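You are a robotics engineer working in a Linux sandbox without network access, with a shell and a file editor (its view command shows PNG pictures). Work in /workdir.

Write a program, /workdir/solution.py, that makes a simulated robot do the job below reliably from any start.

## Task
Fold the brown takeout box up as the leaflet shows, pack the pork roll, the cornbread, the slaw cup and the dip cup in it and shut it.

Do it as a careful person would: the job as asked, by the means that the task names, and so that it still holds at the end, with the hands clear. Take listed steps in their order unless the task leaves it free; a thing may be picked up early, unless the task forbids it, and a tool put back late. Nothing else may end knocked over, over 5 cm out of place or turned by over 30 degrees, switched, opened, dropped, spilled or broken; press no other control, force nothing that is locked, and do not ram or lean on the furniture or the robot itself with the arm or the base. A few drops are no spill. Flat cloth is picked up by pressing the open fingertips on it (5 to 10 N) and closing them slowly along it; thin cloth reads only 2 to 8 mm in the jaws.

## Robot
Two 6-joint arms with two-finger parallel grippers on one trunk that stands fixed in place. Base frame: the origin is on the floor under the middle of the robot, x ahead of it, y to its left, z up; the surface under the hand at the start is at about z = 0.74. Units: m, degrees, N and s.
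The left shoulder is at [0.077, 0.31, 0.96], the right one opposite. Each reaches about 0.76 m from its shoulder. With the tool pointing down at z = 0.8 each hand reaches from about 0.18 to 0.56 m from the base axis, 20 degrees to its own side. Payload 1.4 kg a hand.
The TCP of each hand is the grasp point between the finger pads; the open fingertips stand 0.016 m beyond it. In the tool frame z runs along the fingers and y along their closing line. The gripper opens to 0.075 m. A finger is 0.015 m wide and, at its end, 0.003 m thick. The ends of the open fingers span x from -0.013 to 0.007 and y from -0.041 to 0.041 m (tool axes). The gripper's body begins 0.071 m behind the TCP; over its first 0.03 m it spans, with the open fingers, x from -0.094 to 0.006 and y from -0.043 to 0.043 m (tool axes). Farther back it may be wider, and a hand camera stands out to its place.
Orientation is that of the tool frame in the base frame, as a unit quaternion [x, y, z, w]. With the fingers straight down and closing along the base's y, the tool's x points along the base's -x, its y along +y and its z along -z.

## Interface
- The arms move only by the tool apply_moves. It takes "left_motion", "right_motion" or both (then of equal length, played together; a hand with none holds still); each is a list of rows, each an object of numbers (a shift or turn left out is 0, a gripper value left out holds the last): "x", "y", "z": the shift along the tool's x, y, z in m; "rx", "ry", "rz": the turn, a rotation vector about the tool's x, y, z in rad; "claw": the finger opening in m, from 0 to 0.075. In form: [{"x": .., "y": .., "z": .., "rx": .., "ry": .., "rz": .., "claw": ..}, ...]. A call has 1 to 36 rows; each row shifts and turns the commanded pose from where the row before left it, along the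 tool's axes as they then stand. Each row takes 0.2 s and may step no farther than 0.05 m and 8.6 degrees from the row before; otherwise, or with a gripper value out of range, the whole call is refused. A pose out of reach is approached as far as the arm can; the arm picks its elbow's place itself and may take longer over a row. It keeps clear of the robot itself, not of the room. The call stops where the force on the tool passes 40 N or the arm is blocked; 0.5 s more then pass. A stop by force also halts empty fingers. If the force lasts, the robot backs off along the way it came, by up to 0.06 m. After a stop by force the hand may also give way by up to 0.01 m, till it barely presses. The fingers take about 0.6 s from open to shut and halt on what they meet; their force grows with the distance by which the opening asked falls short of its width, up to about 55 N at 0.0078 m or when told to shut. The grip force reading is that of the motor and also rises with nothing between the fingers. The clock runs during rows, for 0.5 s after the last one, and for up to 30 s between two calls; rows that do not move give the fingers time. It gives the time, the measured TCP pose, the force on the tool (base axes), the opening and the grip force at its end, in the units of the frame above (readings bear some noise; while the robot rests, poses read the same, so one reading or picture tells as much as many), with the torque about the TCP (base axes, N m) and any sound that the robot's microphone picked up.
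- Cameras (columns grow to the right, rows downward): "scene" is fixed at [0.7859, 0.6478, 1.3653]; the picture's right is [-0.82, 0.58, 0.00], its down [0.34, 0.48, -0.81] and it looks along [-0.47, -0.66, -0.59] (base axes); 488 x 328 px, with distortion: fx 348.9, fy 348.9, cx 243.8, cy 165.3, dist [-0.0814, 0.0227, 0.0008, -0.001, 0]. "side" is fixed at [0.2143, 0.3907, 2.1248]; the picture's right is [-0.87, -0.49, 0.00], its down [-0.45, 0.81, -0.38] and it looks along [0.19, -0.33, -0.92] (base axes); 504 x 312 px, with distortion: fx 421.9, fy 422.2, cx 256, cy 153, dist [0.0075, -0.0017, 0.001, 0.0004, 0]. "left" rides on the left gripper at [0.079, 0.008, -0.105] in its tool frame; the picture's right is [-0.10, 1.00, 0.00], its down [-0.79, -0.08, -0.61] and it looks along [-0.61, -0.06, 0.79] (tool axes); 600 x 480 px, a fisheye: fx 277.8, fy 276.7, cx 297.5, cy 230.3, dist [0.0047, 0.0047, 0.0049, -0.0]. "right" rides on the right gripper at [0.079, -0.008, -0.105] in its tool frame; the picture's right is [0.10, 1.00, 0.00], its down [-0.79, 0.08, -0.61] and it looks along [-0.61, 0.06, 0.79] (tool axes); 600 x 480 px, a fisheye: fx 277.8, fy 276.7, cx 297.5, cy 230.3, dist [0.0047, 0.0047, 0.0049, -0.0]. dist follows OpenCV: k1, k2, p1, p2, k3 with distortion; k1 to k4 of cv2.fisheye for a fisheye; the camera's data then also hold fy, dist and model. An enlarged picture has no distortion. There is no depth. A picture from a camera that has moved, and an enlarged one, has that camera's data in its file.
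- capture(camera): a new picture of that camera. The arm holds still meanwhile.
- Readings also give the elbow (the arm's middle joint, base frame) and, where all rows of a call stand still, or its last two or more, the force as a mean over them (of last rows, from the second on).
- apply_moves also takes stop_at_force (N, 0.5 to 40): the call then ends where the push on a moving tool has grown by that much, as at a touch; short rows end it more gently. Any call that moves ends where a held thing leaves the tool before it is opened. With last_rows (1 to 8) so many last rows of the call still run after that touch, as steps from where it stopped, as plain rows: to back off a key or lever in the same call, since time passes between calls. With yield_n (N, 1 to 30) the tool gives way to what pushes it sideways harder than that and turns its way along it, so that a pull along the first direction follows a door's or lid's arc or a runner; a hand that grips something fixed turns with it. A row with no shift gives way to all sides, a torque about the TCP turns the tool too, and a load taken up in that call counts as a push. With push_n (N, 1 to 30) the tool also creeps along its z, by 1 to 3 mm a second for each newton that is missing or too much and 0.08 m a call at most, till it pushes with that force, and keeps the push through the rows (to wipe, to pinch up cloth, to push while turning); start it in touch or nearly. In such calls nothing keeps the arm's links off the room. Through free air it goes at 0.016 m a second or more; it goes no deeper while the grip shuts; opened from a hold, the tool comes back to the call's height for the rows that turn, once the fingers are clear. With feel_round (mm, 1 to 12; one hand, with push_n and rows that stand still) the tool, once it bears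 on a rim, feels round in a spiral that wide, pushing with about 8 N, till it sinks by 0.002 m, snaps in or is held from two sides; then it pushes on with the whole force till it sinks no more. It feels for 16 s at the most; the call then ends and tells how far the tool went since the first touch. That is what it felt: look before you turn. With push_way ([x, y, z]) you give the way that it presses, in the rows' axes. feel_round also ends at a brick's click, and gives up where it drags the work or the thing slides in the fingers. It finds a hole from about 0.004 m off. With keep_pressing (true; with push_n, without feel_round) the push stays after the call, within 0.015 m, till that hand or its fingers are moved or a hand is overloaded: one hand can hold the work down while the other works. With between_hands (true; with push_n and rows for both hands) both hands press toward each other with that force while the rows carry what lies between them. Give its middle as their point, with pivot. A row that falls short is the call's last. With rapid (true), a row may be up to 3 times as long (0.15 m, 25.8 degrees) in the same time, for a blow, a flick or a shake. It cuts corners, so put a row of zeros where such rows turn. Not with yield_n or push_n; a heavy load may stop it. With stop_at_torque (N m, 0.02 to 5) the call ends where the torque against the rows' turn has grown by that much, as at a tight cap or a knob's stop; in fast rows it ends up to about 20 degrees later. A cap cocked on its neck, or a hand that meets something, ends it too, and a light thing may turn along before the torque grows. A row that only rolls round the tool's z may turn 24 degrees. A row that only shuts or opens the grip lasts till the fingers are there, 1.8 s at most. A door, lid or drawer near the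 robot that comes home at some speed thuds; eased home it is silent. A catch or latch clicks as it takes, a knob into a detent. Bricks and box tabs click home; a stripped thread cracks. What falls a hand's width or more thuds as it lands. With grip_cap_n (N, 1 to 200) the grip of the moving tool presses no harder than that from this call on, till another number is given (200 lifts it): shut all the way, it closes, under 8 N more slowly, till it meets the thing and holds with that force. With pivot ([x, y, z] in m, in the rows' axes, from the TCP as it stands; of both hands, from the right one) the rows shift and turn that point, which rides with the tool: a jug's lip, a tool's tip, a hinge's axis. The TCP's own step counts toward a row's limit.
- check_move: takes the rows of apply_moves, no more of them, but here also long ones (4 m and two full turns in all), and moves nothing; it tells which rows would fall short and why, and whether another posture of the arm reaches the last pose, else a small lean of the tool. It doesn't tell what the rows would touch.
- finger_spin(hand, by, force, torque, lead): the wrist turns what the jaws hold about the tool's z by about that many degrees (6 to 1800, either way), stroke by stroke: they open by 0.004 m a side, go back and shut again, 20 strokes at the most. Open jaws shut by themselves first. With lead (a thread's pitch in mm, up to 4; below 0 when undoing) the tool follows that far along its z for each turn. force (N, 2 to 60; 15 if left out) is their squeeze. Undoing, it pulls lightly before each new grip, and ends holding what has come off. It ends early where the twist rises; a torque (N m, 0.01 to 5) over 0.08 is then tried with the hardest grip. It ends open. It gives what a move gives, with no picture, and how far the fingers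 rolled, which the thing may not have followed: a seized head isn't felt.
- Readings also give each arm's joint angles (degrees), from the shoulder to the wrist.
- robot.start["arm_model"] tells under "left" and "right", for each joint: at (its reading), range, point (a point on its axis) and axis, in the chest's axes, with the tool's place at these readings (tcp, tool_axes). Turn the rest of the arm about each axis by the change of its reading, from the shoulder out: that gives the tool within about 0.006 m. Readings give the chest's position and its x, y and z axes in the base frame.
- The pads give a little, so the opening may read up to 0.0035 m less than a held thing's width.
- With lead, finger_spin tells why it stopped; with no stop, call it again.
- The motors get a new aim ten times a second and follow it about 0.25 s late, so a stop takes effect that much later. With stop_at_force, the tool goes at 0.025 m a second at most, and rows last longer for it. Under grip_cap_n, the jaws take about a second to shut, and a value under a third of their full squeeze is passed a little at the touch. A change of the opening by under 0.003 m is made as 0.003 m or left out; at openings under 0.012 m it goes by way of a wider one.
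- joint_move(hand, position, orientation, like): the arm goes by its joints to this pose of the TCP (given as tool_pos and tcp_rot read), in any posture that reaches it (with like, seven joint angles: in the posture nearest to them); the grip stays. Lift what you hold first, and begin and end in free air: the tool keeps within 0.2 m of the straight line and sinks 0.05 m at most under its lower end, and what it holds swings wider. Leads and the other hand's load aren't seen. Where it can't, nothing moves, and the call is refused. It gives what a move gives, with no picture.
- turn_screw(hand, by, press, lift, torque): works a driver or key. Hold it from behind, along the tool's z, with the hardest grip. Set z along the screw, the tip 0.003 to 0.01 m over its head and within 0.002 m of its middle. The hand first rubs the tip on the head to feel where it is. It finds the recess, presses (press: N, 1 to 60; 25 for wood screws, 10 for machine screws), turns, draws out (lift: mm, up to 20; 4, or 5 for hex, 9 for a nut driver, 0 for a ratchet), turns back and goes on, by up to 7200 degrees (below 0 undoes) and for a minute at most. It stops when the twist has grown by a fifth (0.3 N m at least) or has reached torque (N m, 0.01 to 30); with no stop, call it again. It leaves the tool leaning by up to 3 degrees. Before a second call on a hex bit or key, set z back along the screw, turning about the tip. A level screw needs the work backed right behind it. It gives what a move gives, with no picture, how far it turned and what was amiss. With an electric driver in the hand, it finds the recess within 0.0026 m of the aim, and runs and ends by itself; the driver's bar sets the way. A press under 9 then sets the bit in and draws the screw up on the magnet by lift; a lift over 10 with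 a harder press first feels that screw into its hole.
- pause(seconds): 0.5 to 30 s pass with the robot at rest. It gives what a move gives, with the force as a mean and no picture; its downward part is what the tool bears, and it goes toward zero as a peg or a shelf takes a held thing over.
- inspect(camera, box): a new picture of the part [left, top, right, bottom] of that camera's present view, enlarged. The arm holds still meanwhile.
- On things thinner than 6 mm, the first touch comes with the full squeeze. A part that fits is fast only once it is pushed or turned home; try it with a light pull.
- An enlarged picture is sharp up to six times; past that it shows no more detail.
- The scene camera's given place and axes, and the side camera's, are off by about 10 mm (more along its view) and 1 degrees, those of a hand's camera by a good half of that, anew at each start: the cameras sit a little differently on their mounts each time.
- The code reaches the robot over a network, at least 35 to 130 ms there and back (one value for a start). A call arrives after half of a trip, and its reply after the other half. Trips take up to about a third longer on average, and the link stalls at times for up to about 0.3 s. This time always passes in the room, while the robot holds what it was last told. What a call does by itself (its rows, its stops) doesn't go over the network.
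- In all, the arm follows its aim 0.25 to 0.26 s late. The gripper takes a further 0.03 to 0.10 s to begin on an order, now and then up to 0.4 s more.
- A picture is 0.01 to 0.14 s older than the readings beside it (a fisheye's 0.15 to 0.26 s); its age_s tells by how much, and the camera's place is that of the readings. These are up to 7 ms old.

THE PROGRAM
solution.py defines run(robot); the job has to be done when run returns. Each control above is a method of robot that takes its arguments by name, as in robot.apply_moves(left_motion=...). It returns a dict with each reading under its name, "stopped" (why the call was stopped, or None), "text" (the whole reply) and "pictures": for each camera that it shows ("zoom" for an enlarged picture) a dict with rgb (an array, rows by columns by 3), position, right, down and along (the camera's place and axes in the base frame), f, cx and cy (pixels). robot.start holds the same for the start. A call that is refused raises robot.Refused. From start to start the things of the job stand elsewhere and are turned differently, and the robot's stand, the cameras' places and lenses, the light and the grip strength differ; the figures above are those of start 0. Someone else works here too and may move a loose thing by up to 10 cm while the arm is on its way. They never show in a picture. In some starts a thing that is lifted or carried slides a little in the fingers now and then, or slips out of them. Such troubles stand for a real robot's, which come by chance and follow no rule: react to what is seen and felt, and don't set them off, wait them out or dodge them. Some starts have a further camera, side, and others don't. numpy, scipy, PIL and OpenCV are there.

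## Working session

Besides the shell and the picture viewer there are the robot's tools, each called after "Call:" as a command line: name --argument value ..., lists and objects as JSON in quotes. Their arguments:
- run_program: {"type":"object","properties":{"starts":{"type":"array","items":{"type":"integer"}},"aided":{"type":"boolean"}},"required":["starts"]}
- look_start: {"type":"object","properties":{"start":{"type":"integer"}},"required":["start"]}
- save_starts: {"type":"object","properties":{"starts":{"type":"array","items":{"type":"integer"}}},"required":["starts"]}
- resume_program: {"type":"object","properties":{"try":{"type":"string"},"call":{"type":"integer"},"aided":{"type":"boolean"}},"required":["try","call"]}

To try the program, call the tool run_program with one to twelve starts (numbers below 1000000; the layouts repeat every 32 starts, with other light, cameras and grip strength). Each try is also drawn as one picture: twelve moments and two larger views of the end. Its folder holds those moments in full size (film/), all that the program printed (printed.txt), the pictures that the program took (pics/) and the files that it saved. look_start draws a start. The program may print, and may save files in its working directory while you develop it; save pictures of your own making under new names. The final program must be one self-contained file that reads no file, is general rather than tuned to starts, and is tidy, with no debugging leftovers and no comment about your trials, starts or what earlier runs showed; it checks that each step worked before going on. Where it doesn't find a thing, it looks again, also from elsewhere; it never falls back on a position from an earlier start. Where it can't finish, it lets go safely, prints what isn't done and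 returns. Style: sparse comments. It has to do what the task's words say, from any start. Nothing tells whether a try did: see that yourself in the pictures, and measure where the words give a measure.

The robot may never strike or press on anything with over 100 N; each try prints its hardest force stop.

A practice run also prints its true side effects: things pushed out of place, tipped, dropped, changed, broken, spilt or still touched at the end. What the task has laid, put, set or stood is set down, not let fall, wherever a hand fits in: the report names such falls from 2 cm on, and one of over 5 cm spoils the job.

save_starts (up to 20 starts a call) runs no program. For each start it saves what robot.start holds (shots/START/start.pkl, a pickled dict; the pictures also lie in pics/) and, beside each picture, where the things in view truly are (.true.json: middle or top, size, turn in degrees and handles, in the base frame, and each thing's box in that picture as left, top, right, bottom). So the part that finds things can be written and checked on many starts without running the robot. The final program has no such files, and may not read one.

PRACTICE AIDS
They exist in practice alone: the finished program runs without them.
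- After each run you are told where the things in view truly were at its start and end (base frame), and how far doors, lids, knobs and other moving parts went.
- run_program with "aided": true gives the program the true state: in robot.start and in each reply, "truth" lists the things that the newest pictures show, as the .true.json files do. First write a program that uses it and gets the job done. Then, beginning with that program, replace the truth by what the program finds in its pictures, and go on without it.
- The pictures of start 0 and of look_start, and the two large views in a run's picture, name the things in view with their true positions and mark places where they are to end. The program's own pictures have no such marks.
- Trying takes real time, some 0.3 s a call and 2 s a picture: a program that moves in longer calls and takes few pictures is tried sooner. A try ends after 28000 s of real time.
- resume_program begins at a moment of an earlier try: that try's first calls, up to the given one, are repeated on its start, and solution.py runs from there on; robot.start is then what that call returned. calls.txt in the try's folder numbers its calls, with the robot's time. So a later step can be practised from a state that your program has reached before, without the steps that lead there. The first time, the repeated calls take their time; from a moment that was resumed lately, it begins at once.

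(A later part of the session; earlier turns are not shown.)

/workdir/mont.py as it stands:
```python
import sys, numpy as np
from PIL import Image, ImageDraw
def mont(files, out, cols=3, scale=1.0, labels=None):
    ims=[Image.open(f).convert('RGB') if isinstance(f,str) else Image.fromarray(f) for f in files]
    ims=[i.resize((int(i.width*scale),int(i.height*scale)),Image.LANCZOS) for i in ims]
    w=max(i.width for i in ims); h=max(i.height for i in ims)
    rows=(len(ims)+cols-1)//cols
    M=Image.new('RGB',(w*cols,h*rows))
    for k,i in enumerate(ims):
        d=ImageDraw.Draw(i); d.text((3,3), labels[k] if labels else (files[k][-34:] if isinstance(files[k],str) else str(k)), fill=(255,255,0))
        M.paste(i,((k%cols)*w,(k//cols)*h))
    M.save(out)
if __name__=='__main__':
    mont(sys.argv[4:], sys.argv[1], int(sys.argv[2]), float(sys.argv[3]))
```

```bash
cd /workdir && ls && cat dev/core.py dev/dbg.py
```

```text
blank.png
dev
geo.py
last.sh
lay.py
log.txt
m.png
m2.png
mk.sh
mont.py
obs.pkl
ov.py
pics
res.sh
runs
shots
solution.py
start0
t.py
t2.py
import time
import cv2
import numpy as np
from scipy.optimize import least_squares
from scipy.spatial.transform import Rotation as Rot

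TABLE = 0.74
CARD = 0.003
UP = np.array([0.0, 0.0, 1.0])
TIP = np.array([0.0, 0.0, 0.016])
WRIST = np.array([0.0447, 0.0, 0.182])
UPPER, FORE, HAND = 0.264, 0.2522, 0.074
GAINS = np.array([80.0, 80, 80, 10, 10, 10])
SIDE = {'left': 1, 'right': -1}


def vec(*v):
    return np.array(v, float)


def unit(v):
    v = np.asarray(v, float)
    return v / np.linalg.norm(v)


def expm(v):
    return cv2.Rodrigues(np.asarray(v, float))[0]


def logm(R):
    return Rot.from_matrix(R).as_rotvec()


def rx(a):
    c, s = np.cos(np.radians(a)), np.sin(np.radians(a))
    return np.array([[1, 0, 0], [0, c, -s], [0, s, c]])


def ry(a):
    c, s = np.cos(np.radians(a)), np.sin(np.radians(a))
    return np.array([[c, 0, s], [0, 1, 0], [-s, 0, c]])


def rz(a):
    c, s = np.cos(np.radians(a)), np.sin(np.radians(a))
    return np.array([[c, -s, 0], [s, c, 0], [0, 0, 1]])


def hor(az):
    return rz(az)[:, 0]


def lean(az, tilt):
    """Direction that is tilted from straight down toward the azimuth."""
    return hor(az) * np.sin(np.radians(tilt)) - UP * np.cos(np.radians(tilt))


def frame(z, x):
    """Tool axes from the fingers' direction and the camera's side."""
    z = unit(z)
    x = unit(x - z * (z @ x))
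    return np.stack([x, np.cross(z, x), z], 1)


def azimuth(v):
    return np.degrees(np.arctan2(v[1], v[0]))


def wrap(a):
    return (a + 180) % 360 - 180


def shoulder(name):
    return vec(0.06, 0.3 * SIDE[name], 0.96)


def ik(name, tip, R):
    """Joint angles for a fingertip pose, and the reach left over."""
    w = tip - R @ WRIST - shoulder(name)
    a = azimuth(w)
    L = rz(-a) @ R
    yaw = np.degrees(np.arcsin(np.clip(L[1, 2], -1, 1)))
    pitch = np.arctan2(L[0, 2], L[2, 2]) % (2 * np.pi)
    r = np.hypot(w[0], w[1]) - 0.02 - HAND * np.sin(pitch)
    h = w[2] - HAND * np.cos(pitch)
    d = np.hypot(r, h)
    el = np.arccos(np.clip((d * d - UPPER ** 2 - FORE ** 2) / (2 * UPPER * FORE), -1, 1))
    sh = np.arctan2(r, h) - np.arctan2(FORE * np.sin(el), UPPER + FORE * np.cos(el))
    sh, el, pitch = np.degrees([sh, el, pitch])
    M = (ry(pitch) @ rx(-yaw)).T @ L
    return vec(a, sh, el + 13.76, pitch - sh - el - 13.76, yaw, azimuth(M[:, 0])), UPPER + FORE - d


def links(name, q):
    """Shoulder, elbow, wrist joints and fingertip, and the tool's axes."""
    A = rz(q[0])
    pts = [shoulder(name) + A[:, 0] * 0.02]
    for length, angle in ((UPPER, q[1]), (FORE, q[1] + q[2] - 13.76), (HAND, q[1] + q[2] + q[3])):
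        pts.append(pts[-1] + A @ ry(angle)[:, 2] * length)
    R = A @ ry(q[1] + q[2] + q[3]) @ rx(-q[4]) @ rz(q[5])
    return pts + [pts[-1] + R @ WRIST], R


def fk(name, q):
    pts, R = links(name, q)
    return pts[-1], R


def jacobian(name, q):
    """Fingertip shift and turn for each joint's turn."""
    pts, R = links(name, q)
    A = rz(q[0])
    axes = [UP, A[:, 1], A[:, 1], A[:, 1], -A @ ry(q[1] + q[2] + q[3])[:, 0], R[:, 2]]
    points = [shoulder(name), *pts[:4], pts[3]]
    return np.array([np.r_[np.cross(a, pts[4] - p), a] for a, p in zip(axes, points)]).T
import pickle
np.set_printoptions(suppress=True,linewidth=200,precision=1)
LOG=open('log.txt','w')
def log(*a): print(*a,file=LOG,flush=True)
def notes(r): return ' | '.join(l for l in r['text'].split('\n') if not l.startswith(('t:','left_','right_','left joints','right joints','chest','stops so far')))[:260]
SHORT={'back wall':'bw','right back ear':'rbe','right side':'rs','left back ear':'lbe','lid':'lid','left side':'ls','right lid wing':'rw','front wall':'fw','left lid wing':'lw','right front ear':'rfe','wall top':'top','inner wall':'iw','left front ear':'lfe','lid flap':'flap'}
def truth(r):
    o={}
    for t in r.get('truth',[]):
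        if t['name']=='brown takeout box': o['box']=t
        elif 'now' in t: o[SHORT[t['name'][18:]]]=t['now']
    return o
def tstr(r):
    o=truth(r); b=o.pop('box',None)
    return (f"[{b['centre'][0]*1000:.0f} {b['centre'][1]*1000:.0f} {b['centre'][2]*1000:.0f} {b['yaw']:.0f} t{b['tilt']}] " if b else '')+' '.join(f'{k}={v:.0f}' for k,v in sorted(o.items()) if abs(v)>0.6)
def save_state(arms,box,name,extra=None):
    pickle.dump(dict(arms={a.name:{k:v for k,v in a.__dict__.items() if k not in('robot','last')} for a in arms},box=(*box.c[:2],box.yaw),extra=extra),open(name+'.pkl','wb'))
def load_state(robot,f):
    d=pickle.load(open(f,'rb')); arms=[]
    for n in ('left','right'):
        a=Arm.__new__(Arm); a.__dict__.update(d['arms'][n]); a.robot=robot; a.last=robot.start; a.__dict__.setdefault('bias',np.zeros(6)); a.__dict__.setdefault('goal',a.aim); arms.append(a)
    return arms[0],arms[1],Box(*d['box'])
def show(tag,a,B):
    rec(a); p,R=a.true(a.raw); W=a.push
    f=lambda v,k=1,d=0:'('+' '.join(f'{x*k:.{d}f}' for x in v)+')'
    log(tag,'tip',f(B.b(p),1000,1),'err',f((p-a.goal[0])@B.R,1000),f(np.degrees(logm(R@a.goal[1].T))@B.R),'push',f(W@B.R,1,1),'|F|',round(np.linalg.norm(a.force)),'w',round(a.width*1000,1),a.last.get(a.name+'_finger_force'),tstr(a.last))
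REC=[]
def rec(a):
    r=a.last; n=a.name
    REC.append((n,a.cmd,a.raw,r[n+'_wrist_force'],r[n+'_wrist_torque'],r.get(n+'_joint angles')))
    pickle.dump(REC,open('rec.pkl','wb'))
```

```bash
cd /workdir && cat dev/vis.py dev/cal.py && cat mk.sh res.sh last.sh
```

```text
def project(c,Q):
    x,y,z=Q[...,0],Q[...,1],Q[...,2]; d=c.get('dist')
    if c.get('model')=='fisheye':
        r=np.hypot(x,y); th=np.arctan2(r,z); t2=th*th
        s=th*(1+t2*(d[0]+t2*(d[1]+t2*(d[2]+t2*d[3]))))/np.maximum(r,1e-9)
        u,v=x*s,y*s
    else:
        z=np.maximum(z,1e-4); u,v=x/z,y/z
        if d is not None:
            r2=np.minimum(u*u+v*v,2); k=1+r2*(d[0]+r2*(d[1]+r2*d[4]))
            u,v=u*k+2*d[2]*u*v+d[3]*(r2+2*u*u), v*k+d[2]*(r2+2*v*v)+2*d[3]*u*v
    return np.stack([c['cx']+c['f']*u, c['cy']+c.get('fy',c['f'])*v],-1)
def campose(c):
    U,_,V=np.linalg.svd(np.array([c['right'],c['down'],c['along']],float).T); return np.array(c['position'],float),U@V
HALF=np.array([(0,-202),(39.6,-202),(41.5,-205),(72.5,-205),(74.4,-202),(95.9,-202),(99,-145.5),(102.6,-145.5),(104.8,-147.7),(142.3,-147.7),(152.5,-128),(152.5,-88.8),(154.4,-88.8),(154.4,88.8),(152.5,88.8),(152.5,128),(142.3,147.7),(104.8,147.7),(97.2,150.7),(106,152.4),(115,158.7),(124,169),(133,182.7),(141.5,200.4),(141.5,293.3),(97.2,310.2),(97.2,317.6),(91.5,317.6),(80,362),(0,362)])/1000
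OUTLINE=np.r_[HALF,HALF[-2:0:-1]*[-1,1]]
def outline_points(gap=0.005):
    P,N=[],[]
    for a,b in zip(OUTLINE,np.roll(OUTLINE,-1,0)):
        l=np.linalg.norm(b-a)
        if l<0.011: continue
        n=max(1,int((l-0.006)/gap)); d=(b-a)/l
        for t in np.linspace(0.004,l-0.004,n) if n>1 else [l/2]:
            P.append([*(a+d*t),0.003]); N.append([d[1],-d[0],0])
    return np.array(P),np.array(N)
def cardness(rgb):
    f=cv2.GaussianBlur(rgb.astype(np.float32),(0,0),0.8)
    return np.sqrt(np.maximum(f[...,0]-0.75*f[...,2],0)+4)
def sample(img,uv):
    s=uv.shape[:-1]; uv=uv.astype(np.float32).reshape(-1,s[-1] if len(s)>1 else 1,2)
    return cv2.remap(img,uv[...,0],uv[...,1],cv2.INTER_LINEAR,borderMode=cv2.BORDER_REPLICATE).reshape(s)
def fit_flat(c,t,R,reach=(30,20,12,8,5,3,3),dbg=None):
    """t,R: camera pose in box frame"""
    P0,N=outline_points(); img=cardness(c['rgb']); H,W=img.shape; R0,t0=R,t
    for w in reach:
        P=P0.copy(); P[((t-P)*N).sum(1)>0,2]=0.0003
        f=lambda t,R,P=P: project(c,(P-t)@R)
        uv=f(t,R); T=project(c,(P+np.cross([0,0,1],N)*1e-3-t)@R)-uv; n=np.c_[T[:,1],-T[:,0]]; n/=np.linalg.norm(n,axis=1)[:,None]
        n*=np.sign(((project(c,(P+N*1e-3-t)@R)-uv)*n).sum(1))[:,None]
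        s=np.arange(-w-1.5,w+1.51,0.5); prof=sample(img,uv[:,None]+n[:,None]*s[None,:,None])
        g=prof[:,:-6]-prof[:,6:]; k=np.argmax(g*(1-0.3*np.abs(s[3:-3])/w),1).clip(1,g.shape[1]-2); i=np.arange(len(k))
        a,b,d=g[i,k-1],g[i,k],g[i,k+1]; off=s[3:-3][k]+0.5*np.clip(0.5*(a-d)/np.minimum(a-2*b+d,-1e-6),-1,1)
        ok=(uv[:,0]>4)&(uv[:,0]<W-5)&(uv[:,1]>4)&(uv[:,1]<H-5)&(b>1.3)
        if c.get('model')=='fisheye': ok&=np.hypot(uv[:,0]-c['cx'],uv[:,1]-c['cy'])<300
        J=np.stack([((f(t+e*1e-4,R)-uv)*n).sum(1)/1e-4 for e in np.eye(3)]+[((f(t,Rot.from_rotvec(e*1e-4).as_matrix()@R)-uv)*n).sum(1)/1e-4 for e in np.eye(3)],1)
        x=np.zeros(6); lam=np.diag([1/0.02**2]*3+[1/0.08**2]*3)*max(1,w*w/4); cur=np.r_[t-t0,Rot.from_matrix(R@R0.T).as_rotvec()]
        for sc in (w,w/2,w/4,w/6,w/6):
            e=off-J@x; wt=ok/(1+(e/max(sc,0.6))**2)**2
            x=np.linalg.solve(J.T@(J*wt[:,None])+lam,J.T@(wt*off)-lam@cur)
        t=t+x[:3]; R=Rot.from_rotvec(x[3:]).as_matrix()@R
    good=ok&(np.abs(e)<1.2)
    if dbg is not None:
        im=c['rgb'].copy()
        for p,g in zip(f(t,R),good): cv2.circle(im,(int(p[0]*8),int(p[1]*8)),8,(0,255,0) if g else (255,0,0),-1,shift=3)
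        dbg.append(im)
    return t,R,good.sum(),np.sqrt(np.mean(e[good]**2))
def fingertip(c,guess,up):
    """apex of a dark finger over card, in pixels"""
    k=4; r=26; up=unit(up); side=np.array([-up[1],up[0]])
    a,b=np.meshgrid(np.arange(-r*k,r*k+1)/k,np.arange(-r*k,r*k+1)/k)
    uv=guess+a[...,None]*side-b[...,None]*up
    red=sample(c['rgb'][...,0].astype(np.float32),uv); card=sample(cardness(c['rgb']),uv)
    lo,hi=np.percentile(red,2),np.percentile(red,60)
    if hi<lo+50: return None
    n,lab,st,_=cv2.connectedComponentsWithStats((red<(lo+hi)/2).astype(np.uint8))
    if n<2: return None
    j=1+np.argmax(st[1:,4]); m=lab==j; top=st[j,1]
    if top<5*k or top>(2*r-10)*k or not m[-1].any(): return None
    xs=np.nonzero(m[top:top+3*k])[1]; x=xs.mean()
    if not 7*k<x<(2*r-7)*k or m[top+8*k].sum()>19*k: return None
    x=int(x); ring=card[top-4*k:top+8*k,x-7*k:x+7*k][~cv2.dilate(m.astype(np.uint8),np.ones((4*k+1,4*k+1)))[top-4*k:top+8*k,x-7*k:x+7*k].astype(bool)]
    if ring.min()<0.8*np.median(ring) or np.median(ring)<4.5: return None
    return guess+(xs.mean()/k-r)*side-(top/k-r)*up
CAL_SIGMA = np.array([1, 1.5, 2, 4, 3, 3] + [0.012] * 3 + [0.008] * 3 + [0.008, 0.008, 0.012] + [0.02] * 3 + [0.002, 0.001, 0.002] + [1.5, 1.5, 3, 3])


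class Arm:
    def __init__(self, robot, name):
        self.robot, self.name = robot, name
        self.cal = np.zeros(len(CAL_SIGMA))
        self.read(robot.start)
        self.cmd = self.raw
        self.claw = self.width
        p, R = campose(robot.start['pictures'][name])
        self.mount = self.raw[1].T @ (p - self.raw[0]), self.raw[1].T @ R
        self.views, self.tips = [], []
        self.bias, self.goal = np.zeros(6), self.raw

    def read(self, r):
        n = self.name
        if n + '_tool_pos' in r:
            R = Rot.from_quat(r[n + '_tcp_rot']).as_matrix()
            self.raw = np.array(r[n + '_tool_pos']) + R @ TIP, R
            self.force = np.array(r[n + '_wrist_force'])
            self.width = r[n + '_gripper_width']
            self.last = r

    def offsets(self, q, cal):
        pts, R = links(self.name, q)
        mass = pts[4] - R @ vec(0.04, 0, 0.13)
        out = hor(q[0])
        arm = [(mass - p) @ out for p in pts[:3]] + [(mass - pts[3]) @ np.cross(UP, out)]
        return cal[:6] + np.r_[0, cal[21:25] * arm / 0.3, 0]

    def from_joints(self, q, cal):
        p, R = fk(self.name, q + self.offsets(q, cal))
        B, s = expm(cal[9:12]), shoulder(self.name)
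        return s + B @ (p + R @ cal[18:21] - s) + cal[6:9], B @ R

    def true(self, pose):
        return self.from_joints(ik(self.name, *pose)[0], self.cal)

    def reading(self, tip, R):
        cal = self.cal
        B, s = expm(cal[9:12]), shoulder(self.name)
        R = B.T @ R
        q = ik(self.name, s + B.T @ (tip - cal[6:9] - s) - R @ cal[18:21], R)[0]
        return fk(self.name, q - self.offsets(q - cal[:6], cal))

    def lens(self, cal):
        p, R = self.mount
        return p + R @ cal[12:15] - cal[18:21], R @ expm(cal[15:18])

    def joints_of(self, pic):
        p, R = campose(pic)
        R = R @ self.mount[1].T
        return ik(self.name, p - R @ self.mount[0], R)[0]

    def camera(self, q, cal=None):
        cal = self.cal if cal is None else cal
        p, R = self.from_joints(q, cal)
        cp, cR = self.lens(cal)
        return p + R @ cp, R @ cR

    def tip_pixel(self, pic, y, cal, back=0.0):
        cp, cR = self.lens(cal)
        return project(pic, (vec(0, y, -back) - cp) @ cR)

    @property
    def pos(self):
        return self.true(self.raw)[0]

    @property
    def aim(self):
        return self.true(self.cmd)

    @property
    def push(self):
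        """Force that the soft joints put on the fingertip."""
        q = ik(self.name, *self.raw)[0]
        lag = wrap(ik(self.name, *self.cmd)[0] - q) - self.bias
        weight = vec(1, 1, 1, 4, 4, 4)
        return np.linalg.lstsq(jacobian(self.name, q)[:3].T * weight[:, None], GAINS * np.radians(lag) * weight, rcond=None)[0]

    def target(self, tip, R, force=(0, 0, 0), torque=(0, 0, 0)):
        q = ik(self.name, *self.reading(np.asarray(tip, float), R))[0]
        return fk(self.name, q + self.bias + np.degrees(jacobian(self.name, q).T @ np.r_[force, torque] / GAINS))

    def rows(self, way, step, turn):
        rows = []
        p, R = self.cmd
        for point in way:
            p1, R1 = self.target(*point)
            p0, R0, rv = p, R, logm(R.T @ R1)
            n = max(1, int(np.ceil(max(np.linalg.norm(p1 - p0) / step, np.degrees(np.linalg.norm(rv)) / turn))))
            for i in range(1, n + 1):
                pn, Rn = p0 + (p1 - p0) * i / n, R0 @ expm(rv * i / n)
                d = R.T @ (pn - Rn @ TIP - p + R @ TIP)
                rows.append(dict(zip(('x', 'y', 'z', 'rx', 'ry', 'rz'), map(float, np.r_[d, rv / n]))))
                p, R = pn, Rn
        return rows, (p, R)

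    def send(self, rows, **kw):
        self.short = False
        for i in range(0, len(rows), 36):
            r = self.robot.apply_moves(**{self.name + '_motion': rows[i:i + 36]}, **kw)
            self.read(r)
            if notes(r): log('NOTE', self.name, notes(r))
            self.short = bool(r['stopped']) or 'out of reach' in r['text']
            if self.short:
                self.cmd = self.raw
                return False
        return True

    def path(self, way, step=0.03, turn=7.5, claw=None, hold=0, **kw):
        rows, end = self.rows(way, step, turn)
        rows += [{} for _ in range(hold)]
        if claw is not None:
            rows[0]['claw'] = self.claw = float(claw)
        self.goal = way[-1][:2]
        if self.send(rows, **kw):
            self.cmd = end
        return not self.short

    def grip(self, claw, cap=200, hold=2):
        self.claw = float(claw)
        return self.send([{'claw': self.claw}] + [{} for _ in range(hold)], grip_cap_n=cap)

    def go(self, tip, R=None, force=(0, 0, 0), torque=(0, 0, 0), **kw):
        return self.path([(tip, self.goal[1] if R is None else R, force, torque)], **kw)

    def by(self, d, **kw):
        return self.go(self.goal[0] + d, **kw)

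    def settle(self, n=3, tol=0.001):
        for _ in range(n):
            p, R = self.true(self.raw)
            if np.linalg.norm(self.goal[0] - p) < tol and np.linalg.norm(logm(self.goal[1] @ R.T)) < 0.015:
                break
            self.bias = np.clip(self.bias + 0.9 * wrap(ik(self.name, *self.reading(*self.goal))[0] - ik(self.name, *self.raw)[0]), -2, 2)
            self.go(*self.goal)


class Box:
    def __init__(self, x, y, yaw):
        self.set(x, y, yaw)

    def set(self, x, y, yaw):
        self.c, self.yaw, self.R = vec(x, y, TABLE), yaw, rz(yaw)

    def w(self, *p):
        return self.c + self.R @ np.array(p, float).ravel()

    def b(self, p):
        return (p - self.c) @ self.R


def take_view(arm, box, dbg=None):
    pic = arm.robot.capture(camera=arm.name)['pictures'][arm.name]
    q = arm.joints_of(pic)
    p, R = arm.camera(q)
    t, Rc, n, rms = fit_flat(pic, box.b(p), box.R.T @ R, dbg=dbg)
    if n >= 70:
        arm.views.append((q, t, Rc))
    if arm.width > 0.07:
        for y in (arm.width / 2 + 0.0013, -arm.width / 2 - 0.0013):
            g = arm.tip_pixel(pic, y, arm.cal)
            uv = fingertip(pic, g, g - arm.tip_pixel(pic, y, arm.cal, 0.01))
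            if uv is not None:
                arm.tips.append((y, uv))
    arm.pic = {k: v for k, v in pic.items() if k != 'rgb'}
    return n


def calibrate(arms, box):
    n = len(CAL_SIGMA)
    start = vec(*box.c[:2], box.yaw)

    def residuals(x):
        b = Box(*(start + x[:3] * [0.02, 0.02, 3]))
        out = [x]
        for i, arm in enumerate(arms):
            cal = x[3 + i * n:3 + (i + 1) * n] * CAL_SIGMA
            tip = -arm.mount[0] @ arm.mount[1]
            for q, t, Rc in arm.views:
                p, R = arm.camera(q, cal)
                out += [(p + R @ tip - b.w(t + Rc @ tip)) / 0.0008, logm(R @ (b.R @ Rc).T) / 0.004]
            for s in (1, -1):
                seen = [(y, *uv) for y, uv in arm.tips if y * s > 0]
                if seen:
                    y, u, v = np.median(seen, 0)
                    out.append((arm.tip_pixel(arm.pic, y, cal) - [u, v]) / 0.3)
        return np.concatenate(out)

    x = least_squares(residuals, np.r_[0, 0, 0, np.concatenate([a.cal / CAL_SIGMA for a in arms])], max_nfev=6).x
    fit = least_squares(residuals, x, loss='soft_l1', f_scale=2, max_nfev=8)
    box.set(*(start + fit.x[:3] * [0.02, 0.02, 3]))
    for i, arm in enumerate(arms):
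        arm.cal = fit.x[3 + i * n:3 + (i + 1) * n] * CAL_SIGMA
    return np.sqrt(np.mean(fit.fun[len(x):] ** 2))
#!/bin/bash
cat dev/core.py dev/dbg.py dev/vis.py dev/cal.py - > solution.py
#!/bin/bash
D=$(./last.sh); echo $D; sed 's/  */ /g' $D/log.txt; python3 mont.py m.png ${1:-4} ${2:-0.7} $(ls $D/pics/*.png | grep -v /000 | tail -n +${3:-2})
#!/bin/bash
ls -d runs/* | sort -V | tail -${1:-1}
```

```bash
cd /workdir && sed -n '/^def feasible\|^def park\|^def run/,$p' runs/012_start9/solution.py | head -80; ls runs/022_start9; sed -n '/^def pinch\|^def run/,$p' runs/022_start9/solution.py; cat solution.py | sed -n '/^def calibrate/,$p' | tail -50
```

```text
def feasible(side,t,R):
    q,m=ik(side,t,R)
    cam=t+R@np.array([0.079,0,-0.121])
    return m>0.02 and abs(q[3])<78 and abs(q[5])<100 and abs(q[4])<60 and cam[0]>0.22 and cam[2]>0.79
def park(a):
    a.go(vec(0.25,0.36*SIDE[a.name],0.95),frame(lean(0,10),hor(180)))
def run(robot):
    L,R=Arm(robot,'left'),Arm(robot,'right'); tb=truth(robot.start)['box']; B=Box(*tb['centre'][:2],tb['yaw']); rng=np.random.default_rng(0)
    log(open('/workdir/NOTES.md').readline())
    park(L); park(R)
    for a in (R,L):
        k=0; h=a.name
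        while k<8:
            t=B.w(rng.uniform(-0.06,0.12),rng.uniform(-0.16,0.2),rng.uniform(0.05,0.14))
            az=azimuth(t-shoulder(h))
            Rr=frame(lean(az+rng.uniform(-90,90),rng.uniform(0,40)),hor(az+180+rng.uniform(-90,90)))
            if not feasible(h,t,Rr): continue
            if k==0: a.go([t[0],t[1],0.93],Rr)
            a.go(t,Rr,hold=1); take_view(a,B); k+=1
        a.go([*a.pos[:2],0.93]); park(a)
    t0=time.time(); log('rms',calibrate([L,R],B),B.c*1000,B.yaw,time.time()-t0)
    for a in (L,R): log(len(a.views),len(a.tips),a.cal/CAL_SIGMA)
    robot.capture(camera='scene')
    save_state([L,R],B,'cal')
calls.txt
film
film.png
log.txt
pics
printed.txt
rec.pkl
s.pkl
solution.py
def run(robot):
    L,R,B=load_state(robot,'/workdir/runs/012_start9/cal.pkl')
    a=L
    y,pitch=-0.02,10
    def ori(phi): return B.R@ry(-phi)@rx(pitch)@frame(-UP,vec(0,-1,0))
    def pose(A,phi,w,F,share=0,P=0):
        d=B.R@ry(-phi)@vec(w/2+0.0015,0,0); F=B.R@vec(*F)
        return B.w(A)+d,ori(phi),F,np.cross(d*(2*share-1),F)+B.R@vec(0,-P*w,0)
    th=0
    for trial,(N,cap,top) in enumerate(((26,8,34),(22,6,34),(20,6,34),(18,6,34))):
        w=0.075; x=0.1016+0.053*np.cos(np.radians(th))+0.006-w-0.0015; x=max(x,0.072)
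        A=vec(x,y,0.003)
        a.bias*=0
        a.go(*pose(A+[0,0,0.06],-2.5,w,(0,0,0)),claw=w); a.go(*pose(A+[0,0,0.008],-2.5,w,(0,0,0))); a.settle()
        a.path([pose(A-[0,0,0.002],-2.5,w,(0,0,0)),pose(A,-2.5,w,(0,0,-18),0.5)],step=0.004); show('down',a,B)
        a.grip(0,cap,4); show('close',a,B)
        w=a.width
        a.path([pose(A,phi,w-phi*0.0001*(1+trial),(-3,0,-N),0,4) for phi in np.linspace(3,top,7)],turn=8,step=0.03); show('roll',a,B)
        robot.capture(camera='left')
        a.go(*pose(A,top,0.075,(0,0,-8)),claw=0.075,hold=2,grip_cap_n=200); show('open',a,B)
        a.go(*pose(A+[0,0,0.003],5,0.075,(0,0,-4))); show('back',a,B)
        t=truth(a.last)['box']; B.set(*t['centre'][:2],t['yaw']); th=truth(a.last).get('rs',0)
    a.by([0,0,0.08])
    r=robot.pause(seconds=10); log(tstr(r)); robot.capture(camera='left')
    save_state([L,R],B,'s')
def calibrate(arms, box):
    n = len(CAL_SIGMA)
    start = vec(*box.c[:2], box.yaw)

    def residuals(x):
        b = Box(*(start + x[:3] * [0.02, 0.02, 3]))
        out = [x]
        for i, arm in enumerate(arms):
            cal = x[3 + i * n:3 + (i + 1) * n] * CAL_SIGMA
            tip = -arm.mount[0] @ arm.mount[1]
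            for q, t, Rc in arm.views:
                p, R = arm.camera(q, cal)
                out += [(p + R @ tip - b.w(t + Rc @ tip)) / 0.0008, logm(R @ (b.R @ Rc).T) / 0.004]
            for s in (1, -1):
                seen = [(y, *uv) for y, uv in arm.tips if y * s > 0]
                if seen:
                    y, u, v = np.median(seen, 0)
                    out.append((arm.tip_pixel(arm.pic, y, cal) - [u, v]) / 0.3)
        return np.concatenate(out)

    x = least_squares(residuals, np.r_[0, 0, 0, np.concatenate([a.cal / CAL_SIGMA for a in arms])], max_nfev=6).x
    fit = least_squares(residuals, x, loss='soft_l1', f_scale=2, max_nfev=8)
    box.set(*(start + fit.x[:3] * [0.02, 0.02, 3]))
    for i, arm in enumerate(arms):
        arm.cal = fit.x[3 + i * n:3 + (i + 1) * n] * CAL_SIGMA
    return np.sqrt(np.mean(fit.fun[len(x):] ** 2))
def run(robot):
    L,R,B=load_state(robot,'/workdir/runs/022_start9/s.pkl')
    a=L
    y,pitch=-0.02,10
    def ori(phi): return B.R@ry(-phi)@rx(pitch)@frame(-UP,vec(0,-1,0))
    def pose(A,phi,w,F,share=0,P=0):
        d=B.R@ry(-phi)@vec(w/2+0.0015,0,0); F=B.R@vec(*F)
        return B.w(A)+d,ori(phi),F,np.cross(d*(2*share-1),F)+B.R@vec(0,-P*w,0)
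    w=0.075; A=vec(0.052,y,0.003); a.bias*=0; N=20
    a.go(*pose(A+[0,0,0.07],0,w,(0,0,0)),claw=w); a.go(*pose(A+[0,0,0.008],0,w,(0,0,0))); a.settle()
    a.path([pose(A-[0,0,0.002],2,w,(0,0,0)),pose(A,2,w,(0,0,-N),0)],step=0.004); show('down',a,B)
    for phi,w in ((5,0.069),(10,0.063),(15,0.057),(22,0.052),(30,0.047),(34,0.041),(36,0.035),(36,0.029),(36,0.023),(36,0.017),(36,0.012)):
        a.go(*pose(A,phi,w,(0,0,-N)),claw=w,hold=1); show(f'{phi}',a,B)
        if a.short: break
    robot.capture(camera='left')
    a.go(*pose(A,phi,0.075,(0,0,-8)),claw=0.075,hold=2); show('open',a,B)
    a.go(*pose(A+[0,0,0.003],5,0.075,(0,0,-4))); show('back',a,B)
    a.by([0,0,0.08]); show('up',a,B)
    r=robot.pause(seconds=20); log(tstr(r)); robot.capture(camera='left')
    save_state([L,R],B,'s')
```

View /workdir/start0/pics/000_scene.png

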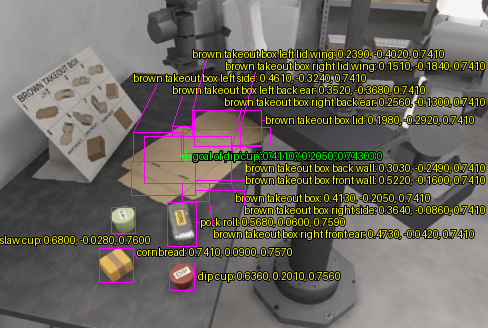

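Call:
look_start --start 17

```text
t: 0.0
left_tool_pos: [0.3374, 0.5119, 0.9534]
left_tcp_rot: [-0.002, 1.0, 0.009, 0.003]
left_wrist_force: [-0.4, -0.2, 0.8]
left_wrist_torque: [0.03, 0.01, 0.02]
left_gripper_width: 0.075
left_finger_force: 0.0
left_joint angles: [-33.1, 24.4, 0.0, 80.8, 73.9, 90.7, -32.9]
left_elbow: [0.168, 0.3711, 1.1999]
right_tool_pos: [0.2917, -0.1564, 0.995]
right_tcp_rot: [-0.002, 1.0, -0.001, -0.01]
right_wrist_force: [0.0, -0.6, -0.4]
right_wrist_torque: [0.02, -0.03, 0.07]
right_gripper_width: 0.075
right_finger_force: 0.1
right_joint angles: [27.3, 9.5, 0.0, 91.1, 80.5, 89.6, 27.2]
right_elbow: [0.1161, -0.2712, 1.2201]
chest position: [-0.0001, 0.0002, 0.9598]
chest axes: [[1.0, 0.0, 0.0], [0.0, 1.0, 0.0], [0.0, 0.0, 1.0]]
pictures: runs/024_start17/pics/000_scene.png, runs/024_start17/pics/000_right.png, runs/024_start17/pics/000_left.png, runs/024_start17/pics/000_side.png
```

```bash
cd /workdir && python3 lay.py; python3 mont.py m.png 2 1.3 shots/17/pics/*scene.png shots/17/pics/*side.png 2>/dev/null || ls shots/17 shots/17/*
```

```text
0 [ 0.413 -0.205] 112.0 [('pork', [19, -24]), ('corn', [15, -41]), ('slaw', [6, -31]), ('dip ', [29, -36])]
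1 [ 0.262 -0.167] 126.0 [('pork', [14, -43]), ('corn', [6, -49]), ('slaw', [-8, -42]), ('dip ', [8, -31])]
2 [ 0.401 -0.172] 170.0 [('pork', [15, -36]), ('corn', [14, -21]), ('slaw', [-11, -33]), ('dip ', [4, -35])]
3 [ 0.316 -0.149] 138.0 [('pork', [7, -37]), ('corn', [-3, -35]), ('slaw', [-9, -48]), ('dip ', [-16, -23])]
4 [ 0.414 -0.098] 133.0 [('pork', [11, -42]), ('corn', [-1, -45]), ('slaw', [12, -30]), ('dip ', [-5, -36])]
5 [ 0.412 -0.205] 143.0 [('pork', [31, -36]), ('corn', [26, -20]), ('slaw', [2, -41]), ('dip ', [13, -25])]
6 [ 0.343 -0.094] 159.0 [('pork', [-16, -48]), ('corn', [-18, -32]), ('slaw', [-31, -19]), ('dip ', [-8, -34])]
7 [ 0.324 -0.173] 143.0 [('pork', [-22, -31]), ('corn', [-3, -35]), ('slaw', [-18, -15]), ('dip ', [-7, -27])]
8 [ 0.379 -0.104] 140.0 [('pork', [6, -35]), ('corn', [-7, -29]), ('slaw', [-11, -38]), ('dip ', [-22, -25])]
9 [0.449 0.086] 183.0 [('pork', [7, -41]), ('corn', [11, -27]), ('slaw', [-16, -38]), ('dip ', [1, -28])]
10 [ 0.312 -0.218] 149.0 [('pork', [-12, -41]), ('corn', [-19, -32]), ('slaw', [-8, -27]), ('dip ', [3, -28])]
11 [ 0.361 -0.073] 149.0 [('pork', [-5, -28]), ('corn', [-19, -30]), ('slaw', [-6, -47]), ('dip ', [-15, -19])]
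12 [ 0.282 -0.106] 141.0 [('pork', [-2, -42]), ('corn', [-13, -31]), ('slaw', [-22, -39]), ('dip ', [6, -27])]
13 [ 0.377 -0.191] 163.0 [('pork', [11, -38]), ('corn', [15, -24]), ('slaw', [-12, -35]), ('dip ', [-13, -50])]
14 [ 0.322 -0.121] 150.0 [('pork', [-1, -35]), ('corn', [-15, -41]), ('slaw', [-22, -27]), ('dip ', [7, -26])]
15 [ 0.315 -0.218] 129.0 [('pork', [12, -44]), ('corn', [14, -28]), ('slaw', [1, -30]), ('dip ', [-8, -40])]
16 [0.454 0.038] 131.0 [('pork', [-20, -20]), ('corn', [-6, -33]), ('slaw', [10, -38]), ('dip ', [6, -26])]
17 [ 0.412 -0.213] 175.0 [('pork', [-6, -26]), ('corn', [9, -28]), ('slaw', [-13, -41]), ('dip ', [-1, -43])]
18 [ 0.409 -0.213] 181.0 [('pork', [-23, -35]), ('corn', [6, -27]), ('slaw', [-8, -33]), ('dip ', [4, -41])]
19 [ 0.455 -0.292] 203.0 [('pork', [-4, -31]), ('corn', [-25, -31]), ('slaw', [-23, -41]), ('dip ', [-13, -45])]
20 [ 0.389 -0.099] 131.0 [('pork', [10, -41]), ('corn', [-4, -41]), ('slaw', [11, -31]), ('dip ', [3, -32])]
21 [ 0.431 -0.234] 158.0 [('pork', [14, -46]), ('corn', [7, -29]), ('slaw', [1, -40]), ('dip ', [-5, -27])]
22 [ 0.3  -0.13] 123.0 [('pork', [10, -33]), ('corn', [17, -22]), ('slaw', [-16, -31]), ('dip ', [-3, -29])]
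23 [ 0.346 -0.231] 169.0 [('pork', [-1, -37]), ('corn', [-13, -32]), ('slaw', [10, -27]), ('dip ', [-6, -50])]
24 [ 0.304 -0.125] 120.0 [('pork', [11, -28]), ('corn', [-1, -42]), ('slaw', [-12, -33]), ('dip ', [19, -16])]
25 [ 0.354 -0.152] 136.0 [('pork', [-4, -29]), ('corn', [-15, -35]), ('slaw', [9, -26]), ('dip ', [-3, -43])]
26 [ 0.45  -0.268] 184.0 [('pork', [-14, -43]), ('corn', [-3, -36]), ('slaw', [2, -27]), ('dip ', [1, -50])]
27 [ 0.36  -0.144] 123.0 [('pork', [14, -22]), ('corn', [0, -31]), ('slaw', [20, -31]), ('dip ', [17, -14])]
28 [ 0.275 -0.156] 137.0 [('pork', [2, -33]), ('corn', [-3, -45]), ('slaw', [-20, -36]), ('dip ', [-20, -24])]
29 [ 0.28  -0.227] 142.0 [('pork', [-5, -46]), ('corn', [7, -31]), ('slaw', [-5, -30]), ('dip ', [-17, -28])]
30 [ 0.473 -0.165] 155.0 [('pork', [13, -34]), ('corn', [18, -18]), ('slaw', [-1, -29]), ('dip ', [23, -25])]
```

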